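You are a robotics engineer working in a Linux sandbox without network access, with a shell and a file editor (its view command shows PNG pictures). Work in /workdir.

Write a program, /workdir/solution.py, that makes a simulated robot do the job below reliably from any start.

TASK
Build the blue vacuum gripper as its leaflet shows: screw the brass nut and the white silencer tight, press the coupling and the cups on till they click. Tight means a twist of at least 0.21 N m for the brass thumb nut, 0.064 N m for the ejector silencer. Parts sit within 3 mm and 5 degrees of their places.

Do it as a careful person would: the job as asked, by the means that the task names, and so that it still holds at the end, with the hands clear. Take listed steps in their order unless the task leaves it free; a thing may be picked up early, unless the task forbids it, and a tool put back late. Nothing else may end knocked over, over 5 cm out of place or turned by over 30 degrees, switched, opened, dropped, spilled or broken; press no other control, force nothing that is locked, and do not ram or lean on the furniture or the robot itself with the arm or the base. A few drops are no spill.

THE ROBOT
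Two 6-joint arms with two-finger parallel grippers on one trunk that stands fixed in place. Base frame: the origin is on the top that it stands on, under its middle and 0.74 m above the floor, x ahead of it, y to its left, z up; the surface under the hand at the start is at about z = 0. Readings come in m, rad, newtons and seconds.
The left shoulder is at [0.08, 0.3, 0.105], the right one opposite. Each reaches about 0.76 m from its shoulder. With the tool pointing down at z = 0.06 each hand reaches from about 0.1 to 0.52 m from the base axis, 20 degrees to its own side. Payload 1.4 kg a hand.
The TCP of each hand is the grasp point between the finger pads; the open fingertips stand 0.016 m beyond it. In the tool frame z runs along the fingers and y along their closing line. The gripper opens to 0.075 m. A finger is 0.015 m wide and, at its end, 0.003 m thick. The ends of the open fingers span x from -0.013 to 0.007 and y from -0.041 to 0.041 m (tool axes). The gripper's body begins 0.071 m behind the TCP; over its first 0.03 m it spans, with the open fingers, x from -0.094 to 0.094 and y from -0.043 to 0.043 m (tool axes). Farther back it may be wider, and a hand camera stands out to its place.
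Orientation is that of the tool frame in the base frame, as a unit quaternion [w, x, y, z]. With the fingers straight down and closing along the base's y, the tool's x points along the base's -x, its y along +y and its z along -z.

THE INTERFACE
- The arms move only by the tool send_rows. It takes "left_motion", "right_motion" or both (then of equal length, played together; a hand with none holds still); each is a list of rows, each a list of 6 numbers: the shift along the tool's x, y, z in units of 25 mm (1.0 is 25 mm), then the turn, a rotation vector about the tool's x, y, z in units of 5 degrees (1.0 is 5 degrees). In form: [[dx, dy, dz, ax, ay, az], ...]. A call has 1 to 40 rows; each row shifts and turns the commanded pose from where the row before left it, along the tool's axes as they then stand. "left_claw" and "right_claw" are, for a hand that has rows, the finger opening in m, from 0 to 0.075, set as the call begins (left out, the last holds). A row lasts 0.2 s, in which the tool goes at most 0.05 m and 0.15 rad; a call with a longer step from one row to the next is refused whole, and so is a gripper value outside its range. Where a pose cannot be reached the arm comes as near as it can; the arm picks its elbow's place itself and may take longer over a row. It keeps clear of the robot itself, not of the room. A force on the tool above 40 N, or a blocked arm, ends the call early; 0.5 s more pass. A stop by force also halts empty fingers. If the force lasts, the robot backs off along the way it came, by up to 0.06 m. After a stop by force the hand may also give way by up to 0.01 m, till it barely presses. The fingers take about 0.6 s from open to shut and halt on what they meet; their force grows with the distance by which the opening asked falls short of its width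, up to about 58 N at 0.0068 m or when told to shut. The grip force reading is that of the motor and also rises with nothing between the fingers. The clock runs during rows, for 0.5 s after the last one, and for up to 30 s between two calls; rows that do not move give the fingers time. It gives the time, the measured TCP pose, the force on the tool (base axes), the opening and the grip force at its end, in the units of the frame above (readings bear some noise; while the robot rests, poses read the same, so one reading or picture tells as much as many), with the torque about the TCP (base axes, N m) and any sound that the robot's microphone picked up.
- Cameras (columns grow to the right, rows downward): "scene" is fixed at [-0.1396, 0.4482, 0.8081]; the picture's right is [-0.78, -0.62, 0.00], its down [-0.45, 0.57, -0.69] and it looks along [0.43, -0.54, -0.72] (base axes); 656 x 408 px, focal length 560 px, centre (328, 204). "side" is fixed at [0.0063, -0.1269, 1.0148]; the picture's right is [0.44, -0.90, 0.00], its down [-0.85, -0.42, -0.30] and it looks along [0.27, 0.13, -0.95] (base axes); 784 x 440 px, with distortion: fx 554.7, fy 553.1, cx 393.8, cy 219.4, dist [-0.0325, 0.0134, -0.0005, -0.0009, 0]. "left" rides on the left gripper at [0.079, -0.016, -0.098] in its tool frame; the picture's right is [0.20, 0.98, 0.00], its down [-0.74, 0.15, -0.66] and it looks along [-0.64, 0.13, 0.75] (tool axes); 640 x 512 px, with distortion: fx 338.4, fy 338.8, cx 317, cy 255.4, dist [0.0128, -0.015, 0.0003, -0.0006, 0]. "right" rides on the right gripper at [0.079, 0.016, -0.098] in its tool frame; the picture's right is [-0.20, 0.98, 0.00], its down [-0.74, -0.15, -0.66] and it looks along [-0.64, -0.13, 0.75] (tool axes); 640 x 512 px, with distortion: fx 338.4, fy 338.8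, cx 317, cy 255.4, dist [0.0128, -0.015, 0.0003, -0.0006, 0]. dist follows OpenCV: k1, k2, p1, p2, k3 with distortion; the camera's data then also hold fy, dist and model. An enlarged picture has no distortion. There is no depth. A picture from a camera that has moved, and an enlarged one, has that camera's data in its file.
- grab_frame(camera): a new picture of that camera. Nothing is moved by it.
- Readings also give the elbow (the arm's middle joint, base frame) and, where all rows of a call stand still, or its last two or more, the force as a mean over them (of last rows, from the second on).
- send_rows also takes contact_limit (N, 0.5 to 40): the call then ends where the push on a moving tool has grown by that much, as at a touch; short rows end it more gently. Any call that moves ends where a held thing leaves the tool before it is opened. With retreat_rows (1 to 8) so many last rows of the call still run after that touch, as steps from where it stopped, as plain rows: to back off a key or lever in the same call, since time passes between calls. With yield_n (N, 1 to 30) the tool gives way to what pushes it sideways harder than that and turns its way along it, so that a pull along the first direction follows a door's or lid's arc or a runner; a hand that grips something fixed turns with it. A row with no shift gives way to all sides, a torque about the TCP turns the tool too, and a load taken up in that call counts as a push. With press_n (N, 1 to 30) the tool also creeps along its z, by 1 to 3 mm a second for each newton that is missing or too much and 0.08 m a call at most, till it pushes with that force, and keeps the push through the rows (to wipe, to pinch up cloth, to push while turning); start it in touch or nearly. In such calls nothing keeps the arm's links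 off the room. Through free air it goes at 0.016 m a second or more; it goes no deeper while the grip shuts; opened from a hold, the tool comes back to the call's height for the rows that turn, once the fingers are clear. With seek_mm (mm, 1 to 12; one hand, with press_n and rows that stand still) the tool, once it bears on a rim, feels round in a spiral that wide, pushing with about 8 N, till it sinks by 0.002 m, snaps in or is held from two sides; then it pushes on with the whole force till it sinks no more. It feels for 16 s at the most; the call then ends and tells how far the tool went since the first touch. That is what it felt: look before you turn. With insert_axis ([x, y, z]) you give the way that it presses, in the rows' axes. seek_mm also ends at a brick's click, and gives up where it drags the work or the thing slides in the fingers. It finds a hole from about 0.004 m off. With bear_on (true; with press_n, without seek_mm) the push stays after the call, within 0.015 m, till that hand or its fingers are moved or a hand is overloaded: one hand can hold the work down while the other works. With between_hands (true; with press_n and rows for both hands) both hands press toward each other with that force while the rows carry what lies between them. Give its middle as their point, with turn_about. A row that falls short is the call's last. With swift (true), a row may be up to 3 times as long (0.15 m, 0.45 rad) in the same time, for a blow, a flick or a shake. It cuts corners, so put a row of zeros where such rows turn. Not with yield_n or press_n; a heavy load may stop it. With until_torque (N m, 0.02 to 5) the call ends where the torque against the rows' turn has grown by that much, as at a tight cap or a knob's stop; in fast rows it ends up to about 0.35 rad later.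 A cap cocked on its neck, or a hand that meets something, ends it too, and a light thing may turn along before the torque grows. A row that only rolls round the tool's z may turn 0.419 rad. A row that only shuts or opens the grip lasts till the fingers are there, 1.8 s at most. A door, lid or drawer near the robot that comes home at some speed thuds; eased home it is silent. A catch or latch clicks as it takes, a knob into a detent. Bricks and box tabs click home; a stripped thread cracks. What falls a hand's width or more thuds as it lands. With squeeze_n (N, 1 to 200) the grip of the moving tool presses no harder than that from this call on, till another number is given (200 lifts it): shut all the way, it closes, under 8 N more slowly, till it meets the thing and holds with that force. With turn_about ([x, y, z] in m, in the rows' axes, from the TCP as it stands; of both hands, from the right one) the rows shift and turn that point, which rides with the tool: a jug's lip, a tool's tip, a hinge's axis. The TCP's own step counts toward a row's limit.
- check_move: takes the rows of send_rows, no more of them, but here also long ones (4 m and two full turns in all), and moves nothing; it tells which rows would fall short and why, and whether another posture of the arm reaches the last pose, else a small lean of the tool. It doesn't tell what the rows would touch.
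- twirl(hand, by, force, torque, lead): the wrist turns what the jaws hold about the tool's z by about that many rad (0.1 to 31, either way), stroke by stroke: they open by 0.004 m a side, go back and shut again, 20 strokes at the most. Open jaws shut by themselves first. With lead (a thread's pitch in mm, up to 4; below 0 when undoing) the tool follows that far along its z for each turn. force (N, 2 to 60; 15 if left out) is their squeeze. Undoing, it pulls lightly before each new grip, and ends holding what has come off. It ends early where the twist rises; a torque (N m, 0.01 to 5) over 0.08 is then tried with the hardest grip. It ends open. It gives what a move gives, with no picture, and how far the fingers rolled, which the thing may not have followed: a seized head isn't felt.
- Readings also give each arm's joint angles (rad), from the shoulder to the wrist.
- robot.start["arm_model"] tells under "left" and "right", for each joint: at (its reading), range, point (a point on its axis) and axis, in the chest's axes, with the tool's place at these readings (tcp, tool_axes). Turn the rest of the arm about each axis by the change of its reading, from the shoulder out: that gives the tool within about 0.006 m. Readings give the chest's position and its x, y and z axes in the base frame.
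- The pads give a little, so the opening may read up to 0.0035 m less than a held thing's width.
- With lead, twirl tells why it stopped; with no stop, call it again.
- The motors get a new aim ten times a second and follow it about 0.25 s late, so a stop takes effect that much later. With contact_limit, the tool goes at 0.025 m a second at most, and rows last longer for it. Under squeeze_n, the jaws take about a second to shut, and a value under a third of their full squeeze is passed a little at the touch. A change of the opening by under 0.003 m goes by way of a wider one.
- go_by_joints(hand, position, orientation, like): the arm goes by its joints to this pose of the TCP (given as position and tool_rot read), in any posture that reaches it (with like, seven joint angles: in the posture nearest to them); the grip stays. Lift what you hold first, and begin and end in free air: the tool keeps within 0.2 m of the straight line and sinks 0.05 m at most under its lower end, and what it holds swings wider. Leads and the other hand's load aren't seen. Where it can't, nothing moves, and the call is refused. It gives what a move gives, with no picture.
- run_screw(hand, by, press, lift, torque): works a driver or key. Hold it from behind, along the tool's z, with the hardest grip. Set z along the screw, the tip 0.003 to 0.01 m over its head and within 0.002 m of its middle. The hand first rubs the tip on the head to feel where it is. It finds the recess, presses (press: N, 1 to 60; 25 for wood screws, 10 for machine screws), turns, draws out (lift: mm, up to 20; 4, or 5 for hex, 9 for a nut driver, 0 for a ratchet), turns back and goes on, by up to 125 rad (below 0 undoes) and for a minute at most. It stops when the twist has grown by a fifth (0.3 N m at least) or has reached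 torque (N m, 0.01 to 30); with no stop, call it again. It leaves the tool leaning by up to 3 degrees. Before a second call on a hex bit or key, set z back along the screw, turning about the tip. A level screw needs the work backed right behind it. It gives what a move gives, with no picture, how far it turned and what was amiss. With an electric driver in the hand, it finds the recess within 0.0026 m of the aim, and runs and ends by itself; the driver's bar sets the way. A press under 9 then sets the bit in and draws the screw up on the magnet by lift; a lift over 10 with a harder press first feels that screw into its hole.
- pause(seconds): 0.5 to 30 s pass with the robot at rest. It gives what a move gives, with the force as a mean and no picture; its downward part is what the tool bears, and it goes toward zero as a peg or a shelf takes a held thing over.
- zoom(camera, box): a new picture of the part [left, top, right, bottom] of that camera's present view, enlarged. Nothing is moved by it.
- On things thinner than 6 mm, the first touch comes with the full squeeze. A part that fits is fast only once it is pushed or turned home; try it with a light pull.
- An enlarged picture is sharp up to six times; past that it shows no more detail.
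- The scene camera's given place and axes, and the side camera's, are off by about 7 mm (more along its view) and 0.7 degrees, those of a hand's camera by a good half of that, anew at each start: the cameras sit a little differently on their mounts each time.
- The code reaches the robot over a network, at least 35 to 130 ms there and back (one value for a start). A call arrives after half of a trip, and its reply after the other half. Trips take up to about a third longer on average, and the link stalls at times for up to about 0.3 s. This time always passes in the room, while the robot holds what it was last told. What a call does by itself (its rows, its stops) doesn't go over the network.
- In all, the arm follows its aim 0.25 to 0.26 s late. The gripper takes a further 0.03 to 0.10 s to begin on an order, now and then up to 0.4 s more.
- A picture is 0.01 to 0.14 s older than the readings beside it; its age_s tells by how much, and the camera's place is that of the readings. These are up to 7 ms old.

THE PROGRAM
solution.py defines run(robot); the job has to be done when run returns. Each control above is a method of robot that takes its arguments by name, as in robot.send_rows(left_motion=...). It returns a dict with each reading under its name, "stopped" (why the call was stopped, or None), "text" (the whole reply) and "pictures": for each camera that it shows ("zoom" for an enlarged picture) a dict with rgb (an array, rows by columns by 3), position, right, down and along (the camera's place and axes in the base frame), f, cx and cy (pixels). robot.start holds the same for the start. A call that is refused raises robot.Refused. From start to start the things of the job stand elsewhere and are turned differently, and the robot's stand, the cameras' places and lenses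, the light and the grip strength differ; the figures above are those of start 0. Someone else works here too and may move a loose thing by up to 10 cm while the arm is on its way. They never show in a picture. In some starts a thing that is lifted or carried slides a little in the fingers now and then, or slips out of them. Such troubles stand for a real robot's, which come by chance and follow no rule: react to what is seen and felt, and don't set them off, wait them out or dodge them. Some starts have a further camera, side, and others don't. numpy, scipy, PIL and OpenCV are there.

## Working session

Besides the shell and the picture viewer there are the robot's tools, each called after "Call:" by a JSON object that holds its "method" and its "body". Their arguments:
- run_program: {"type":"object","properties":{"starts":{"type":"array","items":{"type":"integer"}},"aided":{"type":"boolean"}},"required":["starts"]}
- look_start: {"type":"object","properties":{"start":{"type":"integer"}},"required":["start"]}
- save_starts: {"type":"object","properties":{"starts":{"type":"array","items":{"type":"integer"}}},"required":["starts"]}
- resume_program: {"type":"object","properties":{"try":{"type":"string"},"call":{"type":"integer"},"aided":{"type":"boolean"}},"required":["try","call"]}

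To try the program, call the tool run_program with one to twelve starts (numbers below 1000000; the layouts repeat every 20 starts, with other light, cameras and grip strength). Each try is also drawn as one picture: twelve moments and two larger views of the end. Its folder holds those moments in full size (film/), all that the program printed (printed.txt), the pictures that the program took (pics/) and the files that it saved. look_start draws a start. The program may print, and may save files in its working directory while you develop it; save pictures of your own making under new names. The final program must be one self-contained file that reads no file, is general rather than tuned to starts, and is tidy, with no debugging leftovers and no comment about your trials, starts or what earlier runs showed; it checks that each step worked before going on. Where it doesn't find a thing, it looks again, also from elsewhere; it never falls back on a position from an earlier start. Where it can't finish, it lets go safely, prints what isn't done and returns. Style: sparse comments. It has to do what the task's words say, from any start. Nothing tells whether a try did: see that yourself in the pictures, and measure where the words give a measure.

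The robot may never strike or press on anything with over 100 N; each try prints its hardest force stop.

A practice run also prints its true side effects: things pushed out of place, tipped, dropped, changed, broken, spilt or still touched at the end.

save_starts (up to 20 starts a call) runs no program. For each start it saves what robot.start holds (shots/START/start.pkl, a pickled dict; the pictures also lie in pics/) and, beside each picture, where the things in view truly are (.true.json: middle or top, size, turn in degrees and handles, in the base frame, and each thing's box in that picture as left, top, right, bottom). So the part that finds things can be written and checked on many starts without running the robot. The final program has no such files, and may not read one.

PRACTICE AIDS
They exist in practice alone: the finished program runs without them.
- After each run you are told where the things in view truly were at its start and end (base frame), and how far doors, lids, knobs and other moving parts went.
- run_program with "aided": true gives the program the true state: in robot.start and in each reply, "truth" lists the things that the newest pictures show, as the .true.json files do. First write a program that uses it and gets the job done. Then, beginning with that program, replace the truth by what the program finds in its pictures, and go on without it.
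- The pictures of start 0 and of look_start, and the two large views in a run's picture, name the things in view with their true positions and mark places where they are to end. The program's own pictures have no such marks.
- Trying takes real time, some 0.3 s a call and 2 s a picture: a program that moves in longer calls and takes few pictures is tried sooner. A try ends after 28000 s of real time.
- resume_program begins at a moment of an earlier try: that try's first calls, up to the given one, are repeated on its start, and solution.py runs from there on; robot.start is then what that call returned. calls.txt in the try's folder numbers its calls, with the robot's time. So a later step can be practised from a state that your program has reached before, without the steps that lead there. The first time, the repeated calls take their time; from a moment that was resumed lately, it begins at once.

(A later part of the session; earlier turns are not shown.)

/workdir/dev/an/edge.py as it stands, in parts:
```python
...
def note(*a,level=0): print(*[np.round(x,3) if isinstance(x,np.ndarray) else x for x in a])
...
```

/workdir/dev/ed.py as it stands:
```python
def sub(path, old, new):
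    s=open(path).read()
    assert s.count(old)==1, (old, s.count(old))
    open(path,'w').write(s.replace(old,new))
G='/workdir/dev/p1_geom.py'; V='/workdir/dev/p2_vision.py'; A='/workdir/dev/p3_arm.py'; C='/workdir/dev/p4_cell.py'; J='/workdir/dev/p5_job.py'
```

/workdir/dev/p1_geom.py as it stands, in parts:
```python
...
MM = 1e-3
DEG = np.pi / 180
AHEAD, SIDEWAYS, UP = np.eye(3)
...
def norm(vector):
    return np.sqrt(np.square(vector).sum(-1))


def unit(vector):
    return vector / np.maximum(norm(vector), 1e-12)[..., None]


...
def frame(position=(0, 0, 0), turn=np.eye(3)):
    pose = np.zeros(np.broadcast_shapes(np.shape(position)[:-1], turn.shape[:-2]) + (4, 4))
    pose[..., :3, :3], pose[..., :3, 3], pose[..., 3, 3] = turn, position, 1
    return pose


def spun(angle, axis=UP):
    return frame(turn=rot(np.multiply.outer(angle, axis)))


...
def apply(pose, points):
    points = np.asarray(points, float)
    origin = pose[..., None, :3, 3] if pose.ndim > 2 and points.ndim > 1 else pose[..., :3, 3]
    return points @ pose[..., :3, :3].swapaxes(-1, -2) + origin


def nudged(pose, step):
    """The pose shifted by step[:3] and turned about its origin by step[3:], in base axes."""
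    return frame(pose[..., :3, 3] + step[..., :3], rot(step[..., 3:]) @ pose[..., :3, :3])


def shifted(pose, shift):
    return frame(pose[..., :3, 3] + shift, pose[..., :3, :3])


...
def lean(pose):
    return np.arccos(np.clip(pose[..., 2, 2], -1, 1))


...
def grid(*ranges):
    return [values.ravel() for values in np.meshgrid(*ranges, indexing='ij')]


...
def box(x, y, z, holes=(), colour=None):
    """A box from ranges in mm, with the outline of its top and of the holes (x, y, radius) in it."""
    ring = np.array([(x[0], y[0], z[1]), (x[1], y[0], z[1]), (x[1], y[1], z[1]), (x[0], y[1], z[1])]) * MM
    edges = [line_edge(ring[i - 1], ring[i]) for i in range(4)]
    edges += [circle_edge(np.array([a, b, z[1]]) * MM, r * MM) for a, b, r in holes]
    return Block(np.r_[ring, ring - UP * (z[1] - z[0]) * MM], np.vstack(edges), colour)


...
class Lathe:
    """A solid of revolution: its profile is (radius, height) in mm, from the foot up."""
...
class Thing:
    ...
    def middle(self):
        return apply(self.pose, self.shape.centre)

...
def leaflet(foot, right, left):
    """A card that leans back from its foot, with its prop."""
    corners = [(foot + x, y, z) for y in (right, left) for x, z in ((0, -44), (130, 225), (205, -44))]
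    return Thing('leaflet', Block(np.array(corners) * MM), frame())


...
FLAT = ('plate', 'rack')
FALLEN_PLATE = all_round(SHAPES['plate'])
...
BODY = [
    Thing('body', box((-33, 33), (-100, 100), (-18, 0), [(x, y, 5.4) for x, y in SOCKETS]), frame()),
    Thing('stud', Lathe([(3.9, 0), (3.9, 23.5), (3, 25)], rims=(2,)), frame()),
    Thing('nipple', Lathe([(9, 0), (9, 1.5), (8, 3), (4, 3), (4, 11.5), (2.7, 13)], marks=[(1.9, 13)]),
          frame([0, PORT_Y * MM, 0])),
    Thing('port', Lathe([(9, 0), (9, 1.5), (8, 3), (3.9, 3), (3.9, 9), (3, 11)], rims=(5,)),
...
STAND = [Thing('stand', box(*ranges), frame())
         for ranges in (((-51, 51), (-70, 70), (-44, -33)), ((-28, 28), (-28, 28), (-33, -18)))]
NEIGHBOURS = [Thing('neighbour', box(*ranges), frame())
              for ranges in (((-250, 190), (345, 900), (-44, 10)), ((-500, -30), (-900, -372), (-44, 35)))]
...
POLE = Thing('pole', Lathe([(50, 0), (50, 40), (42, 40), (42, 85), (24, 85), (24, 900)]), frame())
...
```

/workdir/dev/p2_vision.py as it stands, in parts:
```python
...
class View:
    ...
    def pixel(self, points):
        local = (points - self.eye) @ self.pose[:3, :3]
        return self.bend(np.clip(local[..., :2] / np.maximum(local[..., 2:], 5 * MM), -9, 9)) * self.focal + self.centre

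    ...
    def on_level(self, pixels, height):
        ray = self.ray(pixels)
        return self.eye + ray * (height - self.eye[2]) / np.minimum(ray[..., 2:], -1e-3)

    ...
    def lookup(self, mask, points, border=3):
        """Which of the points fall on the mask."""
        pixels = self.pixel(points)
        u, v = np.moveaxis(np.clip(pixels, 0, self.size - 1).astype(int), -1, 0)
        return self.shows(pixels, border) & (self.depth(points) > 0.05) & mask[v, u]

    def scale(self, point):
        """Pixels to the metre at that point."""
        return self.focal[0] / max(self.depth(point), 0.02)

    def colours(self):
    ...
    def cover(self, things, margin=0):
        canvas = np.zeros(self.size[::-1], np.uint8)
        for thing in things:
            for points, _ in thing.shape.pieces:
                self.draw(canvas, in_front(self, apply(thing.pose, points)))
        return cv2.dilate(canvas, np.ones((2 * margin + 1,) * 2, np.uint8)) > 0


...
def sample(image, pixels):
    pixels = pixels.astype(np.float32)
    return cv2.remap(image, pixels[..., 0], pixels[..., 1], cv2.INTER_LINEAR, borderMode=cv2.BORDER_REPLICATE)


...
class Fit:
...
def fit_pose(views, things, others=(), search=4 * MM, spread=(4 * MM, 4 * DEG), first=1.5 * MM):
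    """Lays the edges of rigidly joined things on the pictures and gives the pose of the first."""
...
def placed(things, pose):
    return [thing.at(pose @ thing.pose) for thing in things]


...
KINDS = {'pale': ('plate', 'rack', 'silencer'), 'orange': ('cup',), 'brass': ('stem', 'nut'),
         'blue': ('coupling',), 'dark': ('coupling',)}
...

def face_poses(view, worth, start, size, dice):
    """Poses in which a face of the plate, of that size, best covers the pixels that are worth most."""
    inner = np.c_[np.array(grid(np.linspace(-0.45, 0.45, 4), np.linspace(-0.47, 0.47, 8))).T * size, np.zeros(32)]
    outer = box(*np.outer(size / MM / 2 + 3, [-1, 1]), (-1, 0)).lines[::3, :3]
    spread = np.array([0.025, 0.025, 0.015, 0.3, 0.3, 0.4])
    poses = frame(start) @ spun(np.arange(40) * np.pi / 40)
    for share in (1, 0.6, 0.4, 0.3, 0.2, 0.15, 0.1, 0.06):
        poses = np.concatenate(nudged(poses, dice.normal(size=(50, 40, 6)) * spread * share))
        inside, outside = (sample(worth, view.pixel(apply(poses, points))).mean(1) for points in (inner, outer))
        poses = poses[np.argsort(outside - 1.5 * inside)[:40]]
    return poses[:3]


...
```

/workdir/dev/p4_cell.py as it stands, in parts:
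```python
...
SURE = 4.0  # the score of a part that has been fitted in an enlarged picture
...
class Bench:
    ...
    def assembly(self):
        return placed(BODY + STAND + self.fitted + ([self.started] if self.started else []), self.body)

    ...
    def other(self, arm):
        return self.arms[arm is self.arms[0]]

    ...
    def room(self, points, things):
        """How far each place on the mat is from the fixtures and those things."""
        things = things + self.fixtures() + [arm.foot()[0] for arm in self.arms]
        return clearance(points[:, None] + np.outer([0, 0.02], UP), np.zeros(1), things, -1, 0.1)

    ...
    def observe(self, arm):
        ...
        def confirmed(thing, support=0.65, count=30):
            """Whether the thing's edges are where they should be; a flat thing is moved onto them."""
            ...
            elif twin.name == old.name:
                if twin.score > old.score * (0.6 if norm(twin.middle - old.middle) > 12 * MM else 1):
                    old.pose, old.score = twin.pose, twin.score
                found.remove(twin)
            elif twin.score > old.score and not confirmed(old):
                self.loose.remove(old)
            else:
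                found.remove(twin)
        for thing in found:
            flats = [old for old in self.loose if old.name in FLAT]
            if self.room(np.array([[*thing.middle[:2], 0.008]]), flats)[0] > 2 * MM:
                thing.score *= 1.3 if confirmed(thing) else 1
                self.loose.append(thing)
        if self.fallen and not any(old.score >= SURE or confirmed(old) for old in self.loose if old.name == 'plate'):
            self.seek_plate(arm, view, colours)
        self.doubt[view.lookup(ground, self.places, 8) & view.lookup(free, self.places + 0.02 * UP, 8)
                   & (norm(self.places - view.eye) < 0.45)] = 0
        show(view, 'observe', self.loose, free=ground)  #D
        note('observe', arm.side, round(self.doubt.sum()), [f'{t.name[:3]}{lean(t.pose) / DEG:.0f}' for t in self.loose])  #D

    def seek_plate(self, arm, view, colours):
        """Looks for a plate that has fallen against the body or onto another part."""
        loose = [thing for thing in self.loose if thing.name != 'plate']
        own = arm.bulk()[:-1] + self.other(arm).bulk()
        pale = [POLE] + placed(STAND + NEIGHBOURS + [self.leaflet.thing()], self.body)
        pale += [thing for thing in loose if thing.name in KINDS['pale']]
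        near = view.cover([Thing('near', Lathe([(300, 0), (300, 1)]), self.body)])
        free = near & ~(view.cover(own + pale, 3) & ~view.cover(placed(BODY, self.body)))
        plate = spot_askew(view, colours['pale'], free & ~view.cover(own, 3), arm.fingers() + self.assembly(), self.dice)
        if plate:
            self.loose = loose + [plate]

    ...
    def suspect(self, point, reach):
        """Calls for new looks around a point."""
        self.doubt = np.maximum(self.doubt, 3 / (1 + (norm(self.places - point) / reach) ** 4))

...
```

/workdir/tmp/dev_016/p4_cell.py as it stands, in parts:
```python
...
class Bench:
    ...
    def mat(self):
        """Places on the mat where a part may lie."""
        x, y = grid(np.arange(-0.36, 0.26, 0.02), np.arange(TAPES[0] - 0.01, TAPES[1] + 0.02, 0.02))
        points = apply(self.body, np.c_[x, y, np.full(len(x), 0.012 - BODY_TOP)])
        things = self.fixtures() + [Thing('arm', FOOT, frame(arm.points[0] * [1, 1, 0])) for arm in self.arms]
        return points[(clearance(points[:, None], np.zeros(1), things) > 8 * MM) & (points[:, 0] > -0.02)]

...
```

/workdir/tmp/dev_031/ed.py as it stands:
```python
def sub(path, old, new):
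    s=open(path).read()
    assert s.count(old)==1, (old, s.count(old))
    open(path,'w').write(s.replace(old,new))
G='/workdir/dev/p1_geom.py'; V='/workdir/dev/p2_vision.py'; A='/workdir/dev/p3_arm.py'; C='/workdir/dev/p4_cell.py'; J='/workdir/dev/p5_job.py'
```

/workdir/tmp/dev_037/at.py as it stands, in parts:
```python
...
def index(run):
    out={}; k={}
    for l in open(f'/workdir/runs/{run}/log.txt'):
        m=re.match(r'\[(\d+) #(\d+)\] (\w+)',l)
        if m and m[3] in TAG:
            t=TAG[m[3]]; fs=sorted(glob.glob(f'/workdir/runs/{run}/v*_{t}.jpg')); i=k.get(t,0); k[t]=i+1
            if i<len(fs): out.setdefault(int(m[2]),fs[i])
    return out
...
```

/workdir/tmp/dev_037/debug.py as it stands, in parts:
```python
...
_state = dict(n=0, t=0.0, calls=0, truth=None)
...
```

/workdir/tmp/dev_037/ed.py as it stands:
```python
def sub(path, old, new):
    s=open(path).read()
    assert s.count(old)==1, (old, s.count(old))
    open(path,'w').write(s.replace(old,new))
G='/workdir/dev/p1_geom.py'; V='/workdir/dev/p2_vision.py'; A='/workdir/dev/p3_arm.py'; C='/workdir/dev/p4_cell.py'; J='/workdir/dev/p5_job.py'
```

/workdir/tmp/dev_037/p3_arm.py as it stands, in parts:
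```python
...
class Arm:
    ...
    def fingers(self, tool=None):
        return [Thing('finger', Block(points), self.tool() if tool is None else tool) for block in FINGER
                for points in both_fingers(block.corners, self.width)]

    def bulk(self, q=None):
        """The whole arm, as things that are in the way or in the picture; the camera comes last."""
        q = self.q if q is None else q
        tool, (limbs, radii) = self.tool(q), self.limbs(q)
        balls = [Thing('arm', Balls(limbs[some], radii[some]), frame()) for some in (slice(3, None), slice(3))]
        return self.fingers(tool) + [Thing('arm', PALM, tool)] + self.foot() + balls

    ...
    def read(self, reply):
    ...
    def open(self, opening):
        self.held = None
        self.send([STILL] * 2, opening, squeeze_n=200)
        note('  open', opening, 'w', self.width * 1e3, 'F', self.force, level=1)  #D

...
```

```bash
cd /workdir && sed -n '/^def spot_askew/,$p' tmp/p2_moments.py; grep -n "^def " tmp/p2_moments.py | tail -4; cat dev/an/askew_run.sh; cat dev/an/askew_cache.py; cat dev/x7.py
```

```text
def spot_askew(view, pale, others):
    """The plate where it leans on something or stands on its edge, or None. Only what faces up is pale."""
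    opened = cv2.morphologyEx(pale.astype(np.uint8), cv2.MORPH_OPEN, np.ones((3, 3)))
    count, labels, stats, centres = cv2.connectedComponentsWithStats(opened)
    areas = [stats[k, 4] / view.scale(view.on_level(centres[k], 0.04)) ** 2 for k in range(1, count)]
    if max(areas, default=0) < (18 * MM) ** 2:
        return None
    k = np.argmax(areas) + 1
    x, y = np.linalg.eigh(np.cov(view.on_level(np.argwhere(labels == k)[:, ::-1], 0.04)[:, :2].T))[1][:, 0]

    def fitted(pose, search):
        for first in np.array([8, 5, 2.5]) * MM:
            fit = fit_pose([view], [Thing('plate', FALLEN_PLATE, pose)], others, search, (15 * MM, 12 * DEG), first)
            pose, search = fit.pose, 0
        facing = abs(unit(view.eye - pose[:3, 3]) @ pose[:3, 2]) > 0.3  # edge on, any two lines would do
        return fit.support * (facing and fit.count > 90), pose

    fits = []
    for pitch, roll in product((0, 20, -20), (90, 75, -75, 60, -60, 40, -40, 20, -20, 0)):
        pose = spun(np.arctan2(y, x)) @ spun(pitch * DEG, AHEAD) @ spun(roll * DEG, SIDEWAYS)
        corners = apply(pose, FALLEN_PLATE.corners)
        face = corners[np.argsort(corners @ pose[:3, 0] * roll)[:4] if abs(roll) > 45 else slice(4)].mean(0)
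        fits.append(fitted(shifted(pose, view.on_level(centres[k], face[2] - corners[:, 2].min()) - face), 15 * MM))
        if fits[-1][0] > 0.8:
            break
    pose = max(fits, key=lambda fit: fit[0])[1]
    fits += [fitted(pose @ frame(SIDEWAYS * slide * MM), 0) for slide in (12, -12, 24, -24)]
    support, pose = max(fits, key=lambda fit: fit[0])
    note('askew', round(support, 2), len(fits), pose[:3, 3], round(lean(pose) / DEG))  #D
    _state['askew'] = Fit(pose, support, 0, 0) if support > 0.4 else None  #D
    return Thing('plate', FALLEN_PLATE, pose, 2.0) if support > 0.65 else None
246:def silhouette(view, thing, corner, size):
256:def match(view, colours, free, thing, middle, extent):
281:def spot(view, colours, free, ground):
319:def spot_askew(view, pale, others):
cd /workdir; export OMP_NUM_THREADS=1 OPENBLAS_NUM_THREADS=1
python dev/build.py >/dev/null; python dev/an/askew_cache.py 0 & python dev/an/askew_cache.py 1; wait
python - <<'P'
import pickle,numpy as np,cv2,itertools
o={**pickle.load(open('/tmp/ask0.pkl','rb')),**pickle.load(open('/tmp/ask1.pkl','rb'))}
for r,g in itertools.groupby(sorted(o),key=lambda k:k[0]): print(r[-3:],' '.join(f'{c}:{int(o[r,c][0]*100)}' for _,c in g))
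print(sum(v[0]>0.65 for v in o.values()),'of',len(o),'mean s',np.mean([v[1] for v in o.values()]).round(1))
ims=[o[k][2] for k in sorted(o) if o[k][0]<=0.65][:45]
while len(ims)%5: ims.append(0*ims[0])
cv2.imwrite('/tmp/v.png',np.vstack([np.hstack(ims[k:k+5]) for k in range(0,len(ims),5)]))
P
exec(open('/workdir/dev/an/off.py').read())
import re,time
sys.path.insert(0,'/workdir/dev')
from at import index
def cases(runs,every=1):
    for run in runs:
        L=open(f'/workdir/runs/{run}/log.txt').read().split('\n')
        cks=sorted(int(f.split('/')[-1].split('_')[1]) for f in glob.glob(f'/workdir/runs/{run}/ck_*'))
        fs=sorted(glob.glob(f'/workdir/runs/{run}/v*_observe.pkl')); k=-1; n=0
        for prev,l in zip(['']+L,L):
            if 'DROP' in l: n=0
            m=re.match(r'\[\d+ #(\d+)\] observe (\w+)',l)
            if not m: continue
            k+=1
            if 'askew' not in prev: continue
            n+=1
            if n>8: continue
            c=int(m[1]); j=ck(run,max(x for x in cks if x<c))
            v=load(run,int(fs[k].split('/')[-1][1:4]))[0]
            arm=[a for a in j.arms if a.side==m[2]][0]
            q=arm.joints_for(v.pose@inverse(inverse(arm.tool())@arm.camera()),margin=-0.1)
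            if not reachable(q): continue
            arm.motor,arm.drag,arm.width=q,np.zeros(6),0.073
            o=j.other(arm); o.motor=j.parking(o)
            j.loose=[t for t in j.loose if t.name!='plate']
            yield run,c,j,arm,v
if __name__=='__main__':
    runs=[f.split('/')[-1] for f in sorted(glob.glob('/workdir/runs/038_*'))]+['035_start332','035_start337','035_start320']
    part=int(sys.argv[1]); out={}
    for run,c,j,arm,v in cases(runs[part::2]):
        _state['askew']=None; t=time.time()
        j.seek_plate(arm,v,v.colours()); fit=_state['askew']
        im=draw(v,[Thing('plate',FALLEN_PLATE,fit.pose)] if fit else [],arm.fingers()+j.assembly())
        if 'pale' in _state:
            im[cv2.morphologyEx(_state['pale'].astype(np.uint8),cv2.MORPH_GRADIENT,np.ones((2,2)))>0]=(0,255,255)
        s=fit.support if fit else 0
        cv2.putText(im,f'{run[-3:]} {c} {s:.2f}',(4,390),0,1,(255,0,255),2)
        out[run,c]=(s,time.time()-t,cv2.resize(im[:400],(400,250),interpolation=3))
    pickle.dump(out,open(f'/tmp/ask{part}.pkl','wb'))


_fit = Job.fit
_drop = dict(n=0, rng=None)
def fit(self, arm):
    if arm.held.name != 'plate' or _drop['n'] >= 4:
        return _fit(self, arm)
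    if _drop['rng'] is None:
        _drop['rng'] = np.random.default_rng(int(abs(arm.robot.start['right_position'][0]) * 1e5 + abs(arm.robot.start['left_position'][1]) * 1e7))
    rng = _drop['rng']
    _drop['n'] += 1
    cost, seat = self.placing(arm, 'plate', arm.held.pose)
    for _ in range(50):
        pose = nudged(self.body @ seat, np.r_[rng.uniform(-0.03, 0.06), rng.uniform(-0.145, -0.05 if _drop['n'] < 4 else 0), 0.04 + rng.uniform(0, 0.02), 0, 0, rng.uniform(-1.2, 1.2)])
        q = arm.joints_for(pose @ inverse(arm.held.pose))
        if reachable(q) and arm.gaps(q, self.obstacles(arm), arm.width, arm.held) > 5 * MM:
            break
    self.travel(arm, q)
    note('DROP', arm.held.name, apply(arm.tool(), arm.held.middle), 'body', self.body[:3, 3])
    arm.robot.send_rows(**{arm.side + '_motion': [STILL] * 3, arm.side + '_claw': min(arm.width + 0.005, 0.075)})
    arm.shut(28)
    self.setbacks, self.barred = 0, []
    raise Again()
Job.fit = fit
class Again(Exception): pass
def build(self):
    self.start()
    self.survey(lambda: all(self.missing(name) <= 0 for name in PART), 2.0)
    self.complete('stem')
    while True:
        try:
            return self.complete('plate')
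        except Again:
            pass
        finally:
            print('drops', _drop['n'], end=' ')
Job.build = build
```

```bash
cd /workdir && cp dev/p2_vision.py tmp/p2_cem.py && python - <<'P'
exec(open('/workdir/dev/ed.py').read())
s=open(V).read()
i=s.index('def face_poses')
s=s[:i]+'''def ramp_poses(view, worth, middle, dice):
    """Poses in which the face of the plate best covers the pixels that are worth most."""
    size = np.ptp(FALLEN_PLATE.corners, axis=0)
    inner = np.array(grid(np.linspace(-0.45, 0.45, 4), np.linspace(-0.47, 0.47, 8), [1])).T * size
    outer = box(*np.outer(size[:2] / MM / 2 + 3, [-1, 1]), (0, size[2] / MM)).lines[::3, :3]
    spread = np.array([0.025, 0.025, 0.015, 0.3, 0.3, 0.4])
    poses = frame(view.on_level(middle, 0.03) - UP * size) @ spun(np.arange(40) * np.pi / 40)
    for share in (1, 0.6, 0.4, 0.3, 0.2, 0.15, 0.1, 0.06):
        poses = np.concatenate(nudged(poses, dice.normal(size=(50, 40, 6)) * spread * share))
        inside, outside = (sample(worth, view.pixel(apply(poses, points))).mean(1) for points in (inner, outer))
        poses = poses[np.argsort(outside - 1.5 * inside)[:40]]
    return poses[:3]


def edge_poses(view, blob):
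    """Poses of the plate along a blob of pixels, with a long edge on the mat."""
    x, y = np.linalg.eigh(np.cov(view.on_level(blob, 0.04)[:, :2].T))[1][:, 0]
    for pitch, roll in product((0, 20, -20), (90, 75, -75, 60, -60, 40, -40, 20, -20, 0)):
        pose = spun(np.arctan2(y, x)) @ spun(pitch * DEG, AHEAD) @ spun(roll * DEG, SIDEWAYS)
        corners = apply(pose, FALLEN_PLATE.corners)
        face = corners[np.argsort(corners @ pose[:3, 0] * roll)[:4] if abs(roll) > 45 else slice(4)].mean(0)
        yield shifted(pose, view.on_level(blob.mean(0), face[2] - corners[:, 2].min()) - face)


def spot_askew(view, pale, free, others, dice):
    """The plate where it leans on something or stands on its edge, or None. Only what faces up is pale."""
    opened = cv2.morphologyEx((pale & free).astype(np.uint8), cv2.MORPH_OPEN, np.ones((3, 3)))
    count, labels, stats, centres = cv2.connectedComponentsWithStats(opened)
    areas = [stats[k, 4] / view.scale(view.on_level(centres[k], 0.04)) ** 2 for k in range(1, count)]
    _state['pale'] = opened  #D
    if max(areas, default=0) < (18 * MM) ** 2:
        return None
    blob = np.argwhere(labels == np.argmax(areas) + 1)[:, ::-1]
    worth = np.where(free, 2.0 * pale - 1, -0.2).astype(np.float32)
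    worth[[0, -1]] = worth[:, [0, -1]] = -0.2

    def fitted(pose, search=0.0):
        for first in np.array([8, 5, 2.5]) * MM:
            fit = fit_pose([view], [Thing('plate', FALLEN_PLATE, pose)], others, search, (15 * MM, 12 * DEG), first)
            pose, search = fit.pose, 0
        facing = abs(unit(view.eye - pose[:3, 3]) @ pose[:3, 2]) > 0.3  # edge on, any two lines would do
        return fit.support * (facing and fit.count > 90), pose

    fits = [fitted(pose) for pose in ramp_poses(view, cv2.GaussianBlur(worth, (0, 0), 1.5), blob.mean(0), dice)]
    for pose in edge_poses(view, blob):
        if max(support for support, _ in fits) < 0.8:
            fits.append(fitted(pose, 15 * MM))
    pose = max(fits, key=lambda fit: fit[0])[1]
    fits += [fitted(pose @ frame(SIDEWAYS * slide * MM)) for slide in (12, -12, 24, -24)]
    support, pose = max(fits, key=lambda fit: fit[0])
    note('askew', round(support, 2), len(fits), pose[:3, 3], round(lean(pose) / DEG))  #D
    _state['askew'] = Fit(pose, support, 0, 0) if support > 0.2 else None  #D
    return Thing('plate', FALLEN_PLATE, pose, 2.0) if support > 0.65 else None
'''
open(V,'w').write(s)
P
time sh dev/an/askew_run.sh
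```

```text
320 177:79 186:76
332 173:87 175:75 180:75 184:45 186:0 188:52 193:76 198:60
337 165:0 208:79
340 136:81 170:0 173:33 181:0 183:0 218:0 220:39 223:0 230:0
341 133:98 148:95 150:95 152:96 156:86 158:96 160:98
342 144:50 148:89 152:95 159:94 177:96 202:0 204:81 214:0 222:47 231:33 236:43 238:52 242:89 298:90 309:0 311:45 392:84
344 174:99 197:74 200:83 203:84 205:75 207:53 213:93 215:85 217:86
345 168:88 170:0 172:45 176:98 179:97 183:98 186:98 188:97 232:97 236:94 240:92 244:96 249:99 268:63 273:96 279:60
346 138:80 155:81 159:0 162:85 180:74 184:89 187:85 189:86 193:98 196:0 198:0 206:0
347 134:94 152:98 171:98
352 153:88 157:41 178:52 180:38 182:34 186:95 200:94 204:95 208:96 211:53 321:83
60 of 96 mean s 2.7
real	2m46.119s
user	4m17.814s
sys	0m0.500s
```

View /tmp/v.png

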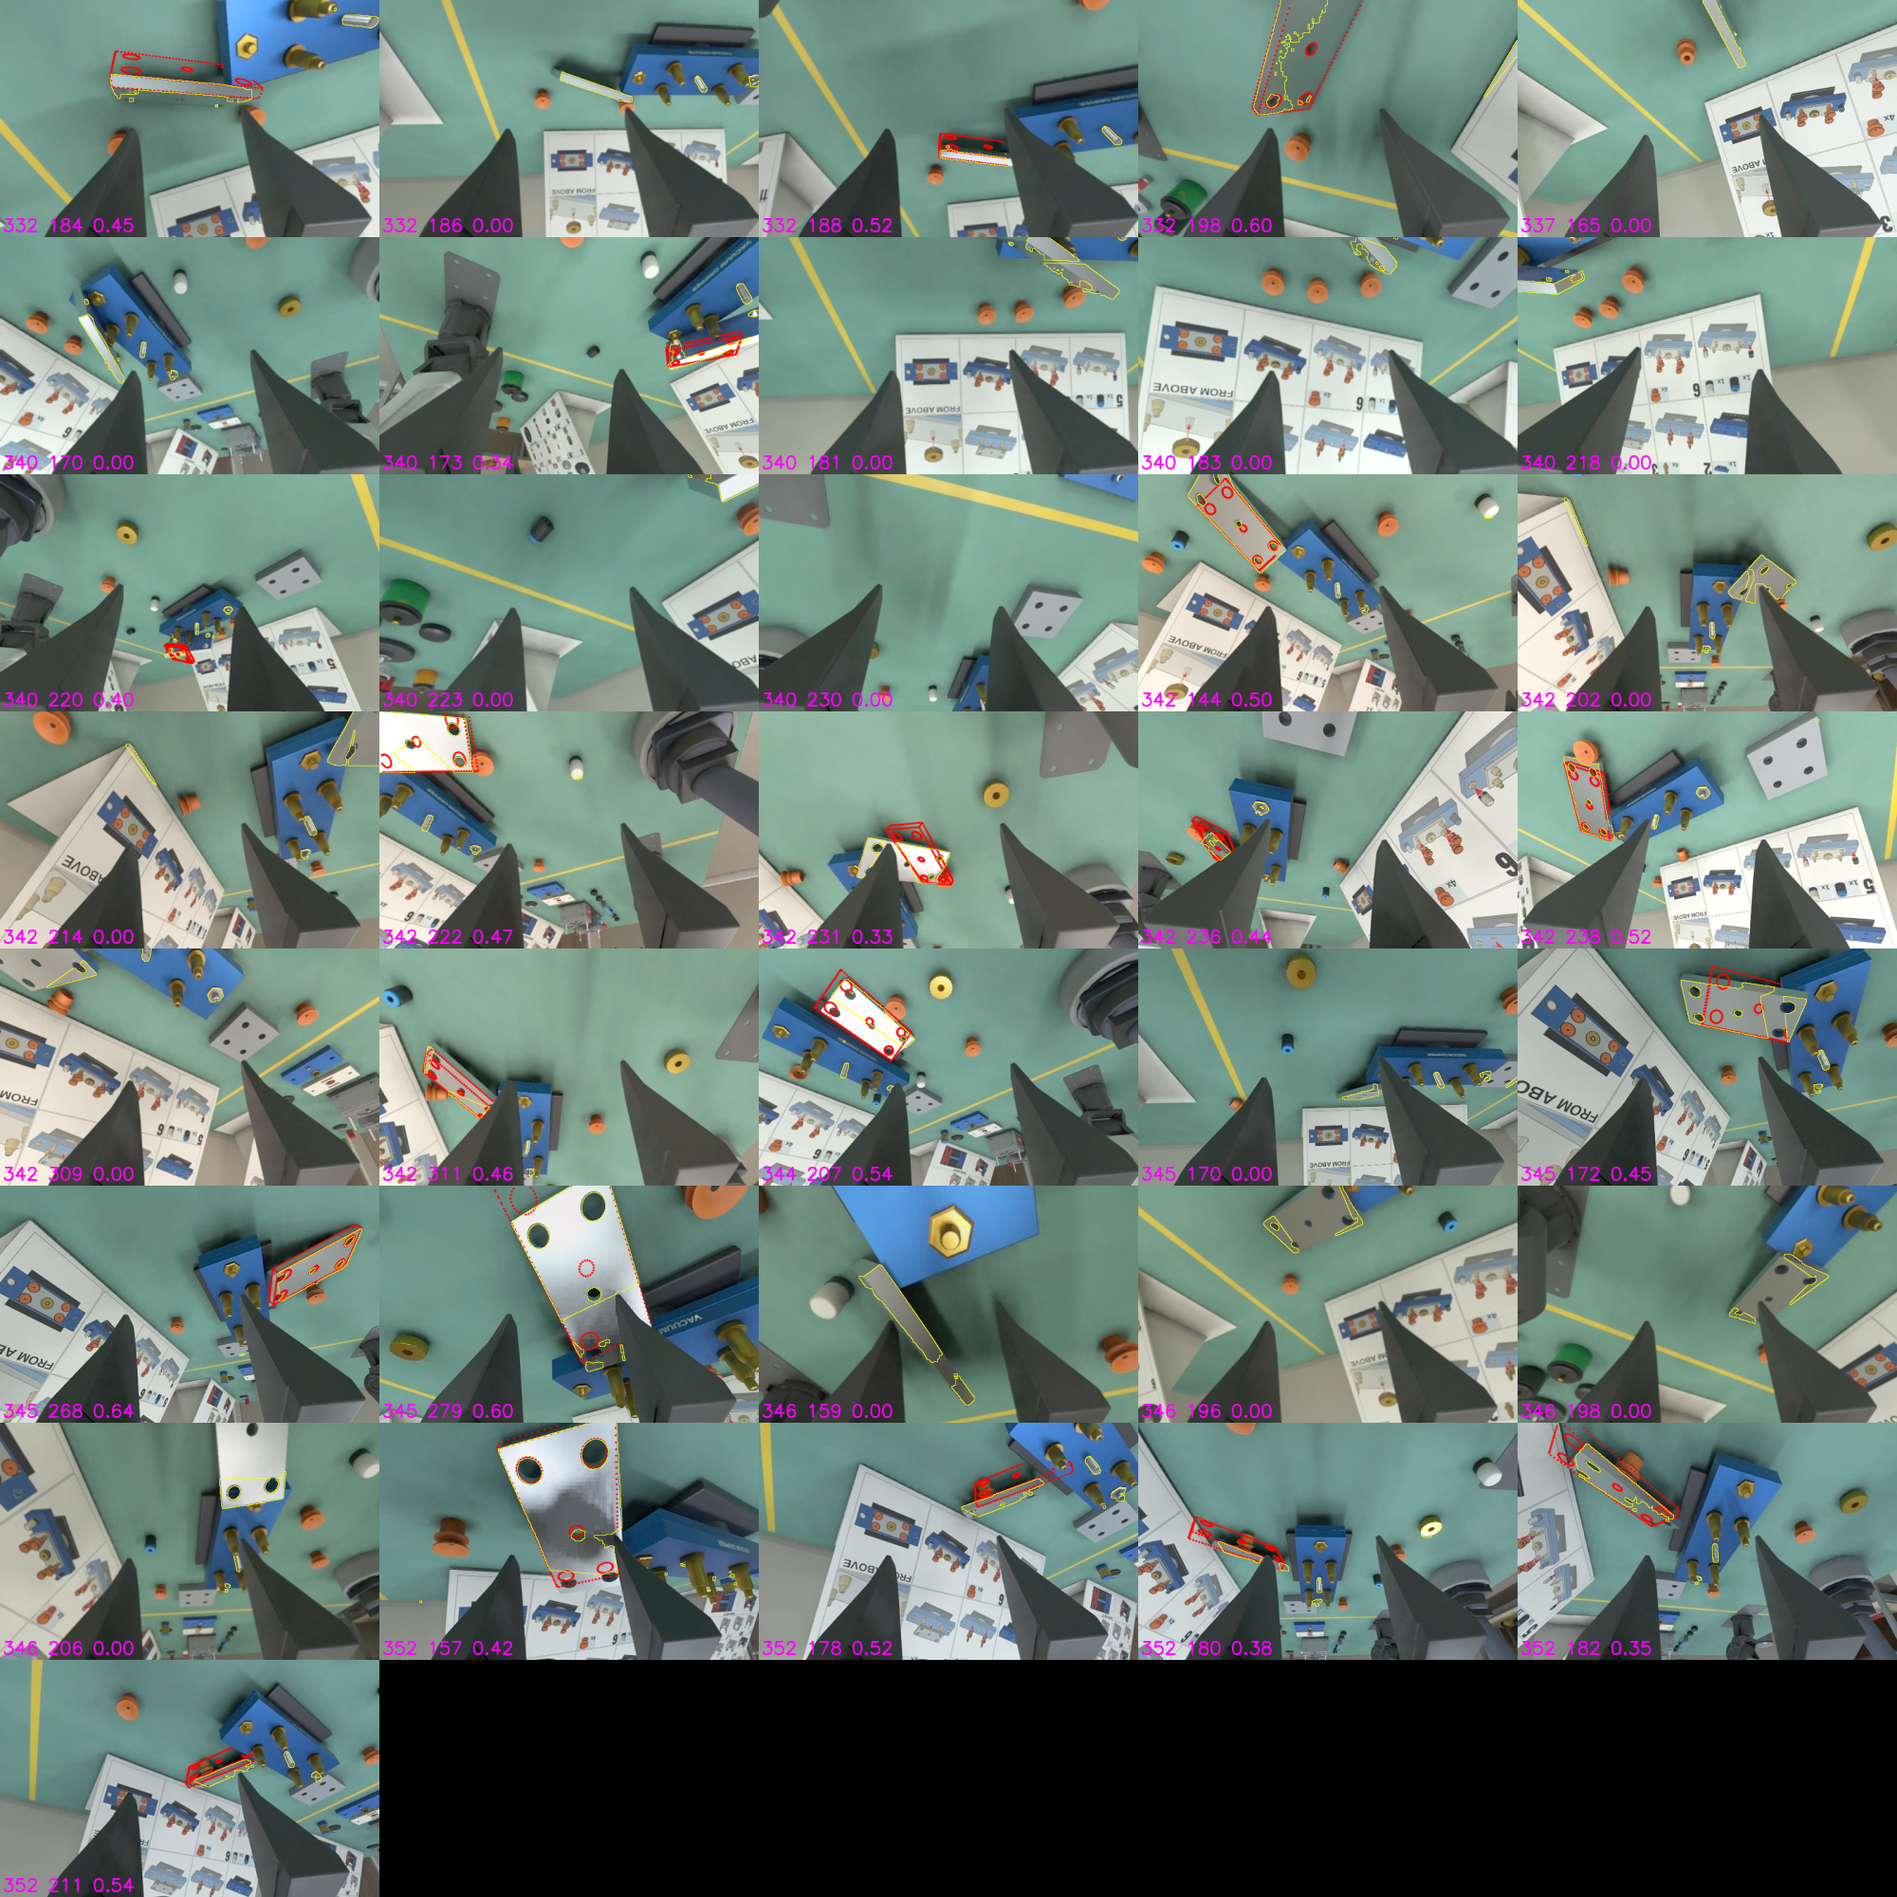

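```bash
cd /workdir && python - <<'P'
exec(open('/workdir/dev/ed.py').read())
sub(C,'''        for thing in found:
            flats = [old for old in self.loose if old.name in FLAT]
            if self.room(np.array([[*thing.middle[:2], 0.008]]), flats)[0] > 2 * MM:
                thing.score *= 1.3 if confirmed(thing) else 1
                self.loose.append(thing)
        if self.fallen and not any(old.score >= SURE or confirmed(old) for old in self.loose if old.name == 'plate'):
            self.seek_plate(arm, view, colours)
        self.doubt[view.lookup(ground, self.places, 8) & view.lookup(free, self.places + 0.02 * UP, 8)
                   & (norm(self.places - view.eye) < 0.45)] = 0
''','''        self.doubt[view.lookup(ground, self.places, 8) & view.lookup(free, self.places + 0.02 * UP, 8)
                   & (norm(self.places - view.eye) < 0.45)] = 0
        for thing in found:
            flats = [old for old in self.loose if old.name in FLAT]
            if self.fallen and thing.name in FLAT and not confirmed(thing):
                self.suspect(thing.middle, 0.05)
            elif self.room(np.array([[*thing.middle[:2], 0.008]]), flats)[0] > 2 * MM:
                thing.score *= 1.3 if confirmed(thing) else 1
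                self.loose.append(thing)
        if self.fallen and not any(old.score >= SURE or confirmed(old) for old in self.loose if old.name == 'plate'):
            self.seek_plate(arm, view, colours['pale'])
''')
sub(C,'''    def seek_plate(self, arm, view, colours):
        """Looks for a plate that has fallen against the body or onto another part."""
        loose = [thing for thing in self.loose if thing.name != 'plate']
        own = arm.bulk()[:-1] + self.other(arm).bulk()
        pale = [POLE] + placed(STAND + NEIGHBOURS + [self.leaflet.thing()], self.body)
        pale += [thing for thing in loose if thing.name in KINDS['pale']]
        near = view.cover([Thing('near', Lathe([(300, 0), (300, 1)]), self.body)])
        free = near & ~(view.cover(own + pale, 3) & ~view.cover(placed(BODY, self.body)))
        plate = spot_askew(view, colours['pale'], free & ~view.cover(own, 3), arm.fingers() + self.assembly(), self.dice)
''','''    def seek_plate(self, arm, view, pale):
        """Looks for a plate that has fallen against the body or onto another part."""
        loose = [thing for thing in self.loose if thing.name != 'plate']
        alike = [POLE] + placed(NEIGHBOURS + [self.leaflet.thing()], self.body)
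        alike += [thing for thing in loose if thing.name in KINDS['pale']]
        near = view.cover([Thing('near', Lathe([(300, 0), (300, 1)]), self.body)])
        free = near & ~view.cover(alike, 3) | view.cover(placed(BODY, self.body))
        free &= ~view.cover(arm.bulk()[:-1] + self.other(arm).bulk(), 3)
        plate = spot_askew(view, pale, free, arm.fingers() + self.assembly(), self.dice)
''')
sub('/workdir/dev/an/askew_cache.py',"j.seek_plate(arm,v,v.colours())","j.seek_plate(arm,v,v.colours()['pale'])")
sub('/workdir/dev/an/askew_cache.py',"j.loose=[t for t in j.loose if t.name!='plate']","racks=[t for t in j.loose if t.name=='rack']; j.loose=[t for t in j.loose if t.name!='plate' and t not in racks[1:]]")
P
time sh dev/an/askew_run.sh
```

```text
320 177:79 186:76
332 173:87 175:75 180:75 184:42 186:0 188:52 193:76 198:60
337 165:0 208:79
340 136:80 170:0 173:33 181:0 183:0 218:0 220:39 223:0 230:0
341 133:98 148:95 150:95 152:96 156:86 158:96 160:98
342 144:50 148:87 152:95 159:94 177:96 202:81 204:81 214:0 222:87 231:42 236:43 238:87 242:89 298:88 309:100 311:56 392:84
344 174:99 197:74 200:83 203:84 205:75 207:72 213:93 215:85 217:86
345 168:88 170:0 172:99 176:98 179:97 183:98 186:98 188:97 232:97 236:94 240:92 244:96 249:99 268:96 273:96 279:98
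346 138:80 155:81 159:0 162:85 180:74 184:89 187:85 189:86 193:98 196:91 198:67 206:67
347 134:94 152:98 171:98
352 153:88 157:39 178:50 180:38 182:34 186:95 200:94 204:95 208:95 211:54 321:83
71 of 96 mean s 2.4
real	2m23.342s
user	3m48.873s
sys	0m0.479s
```

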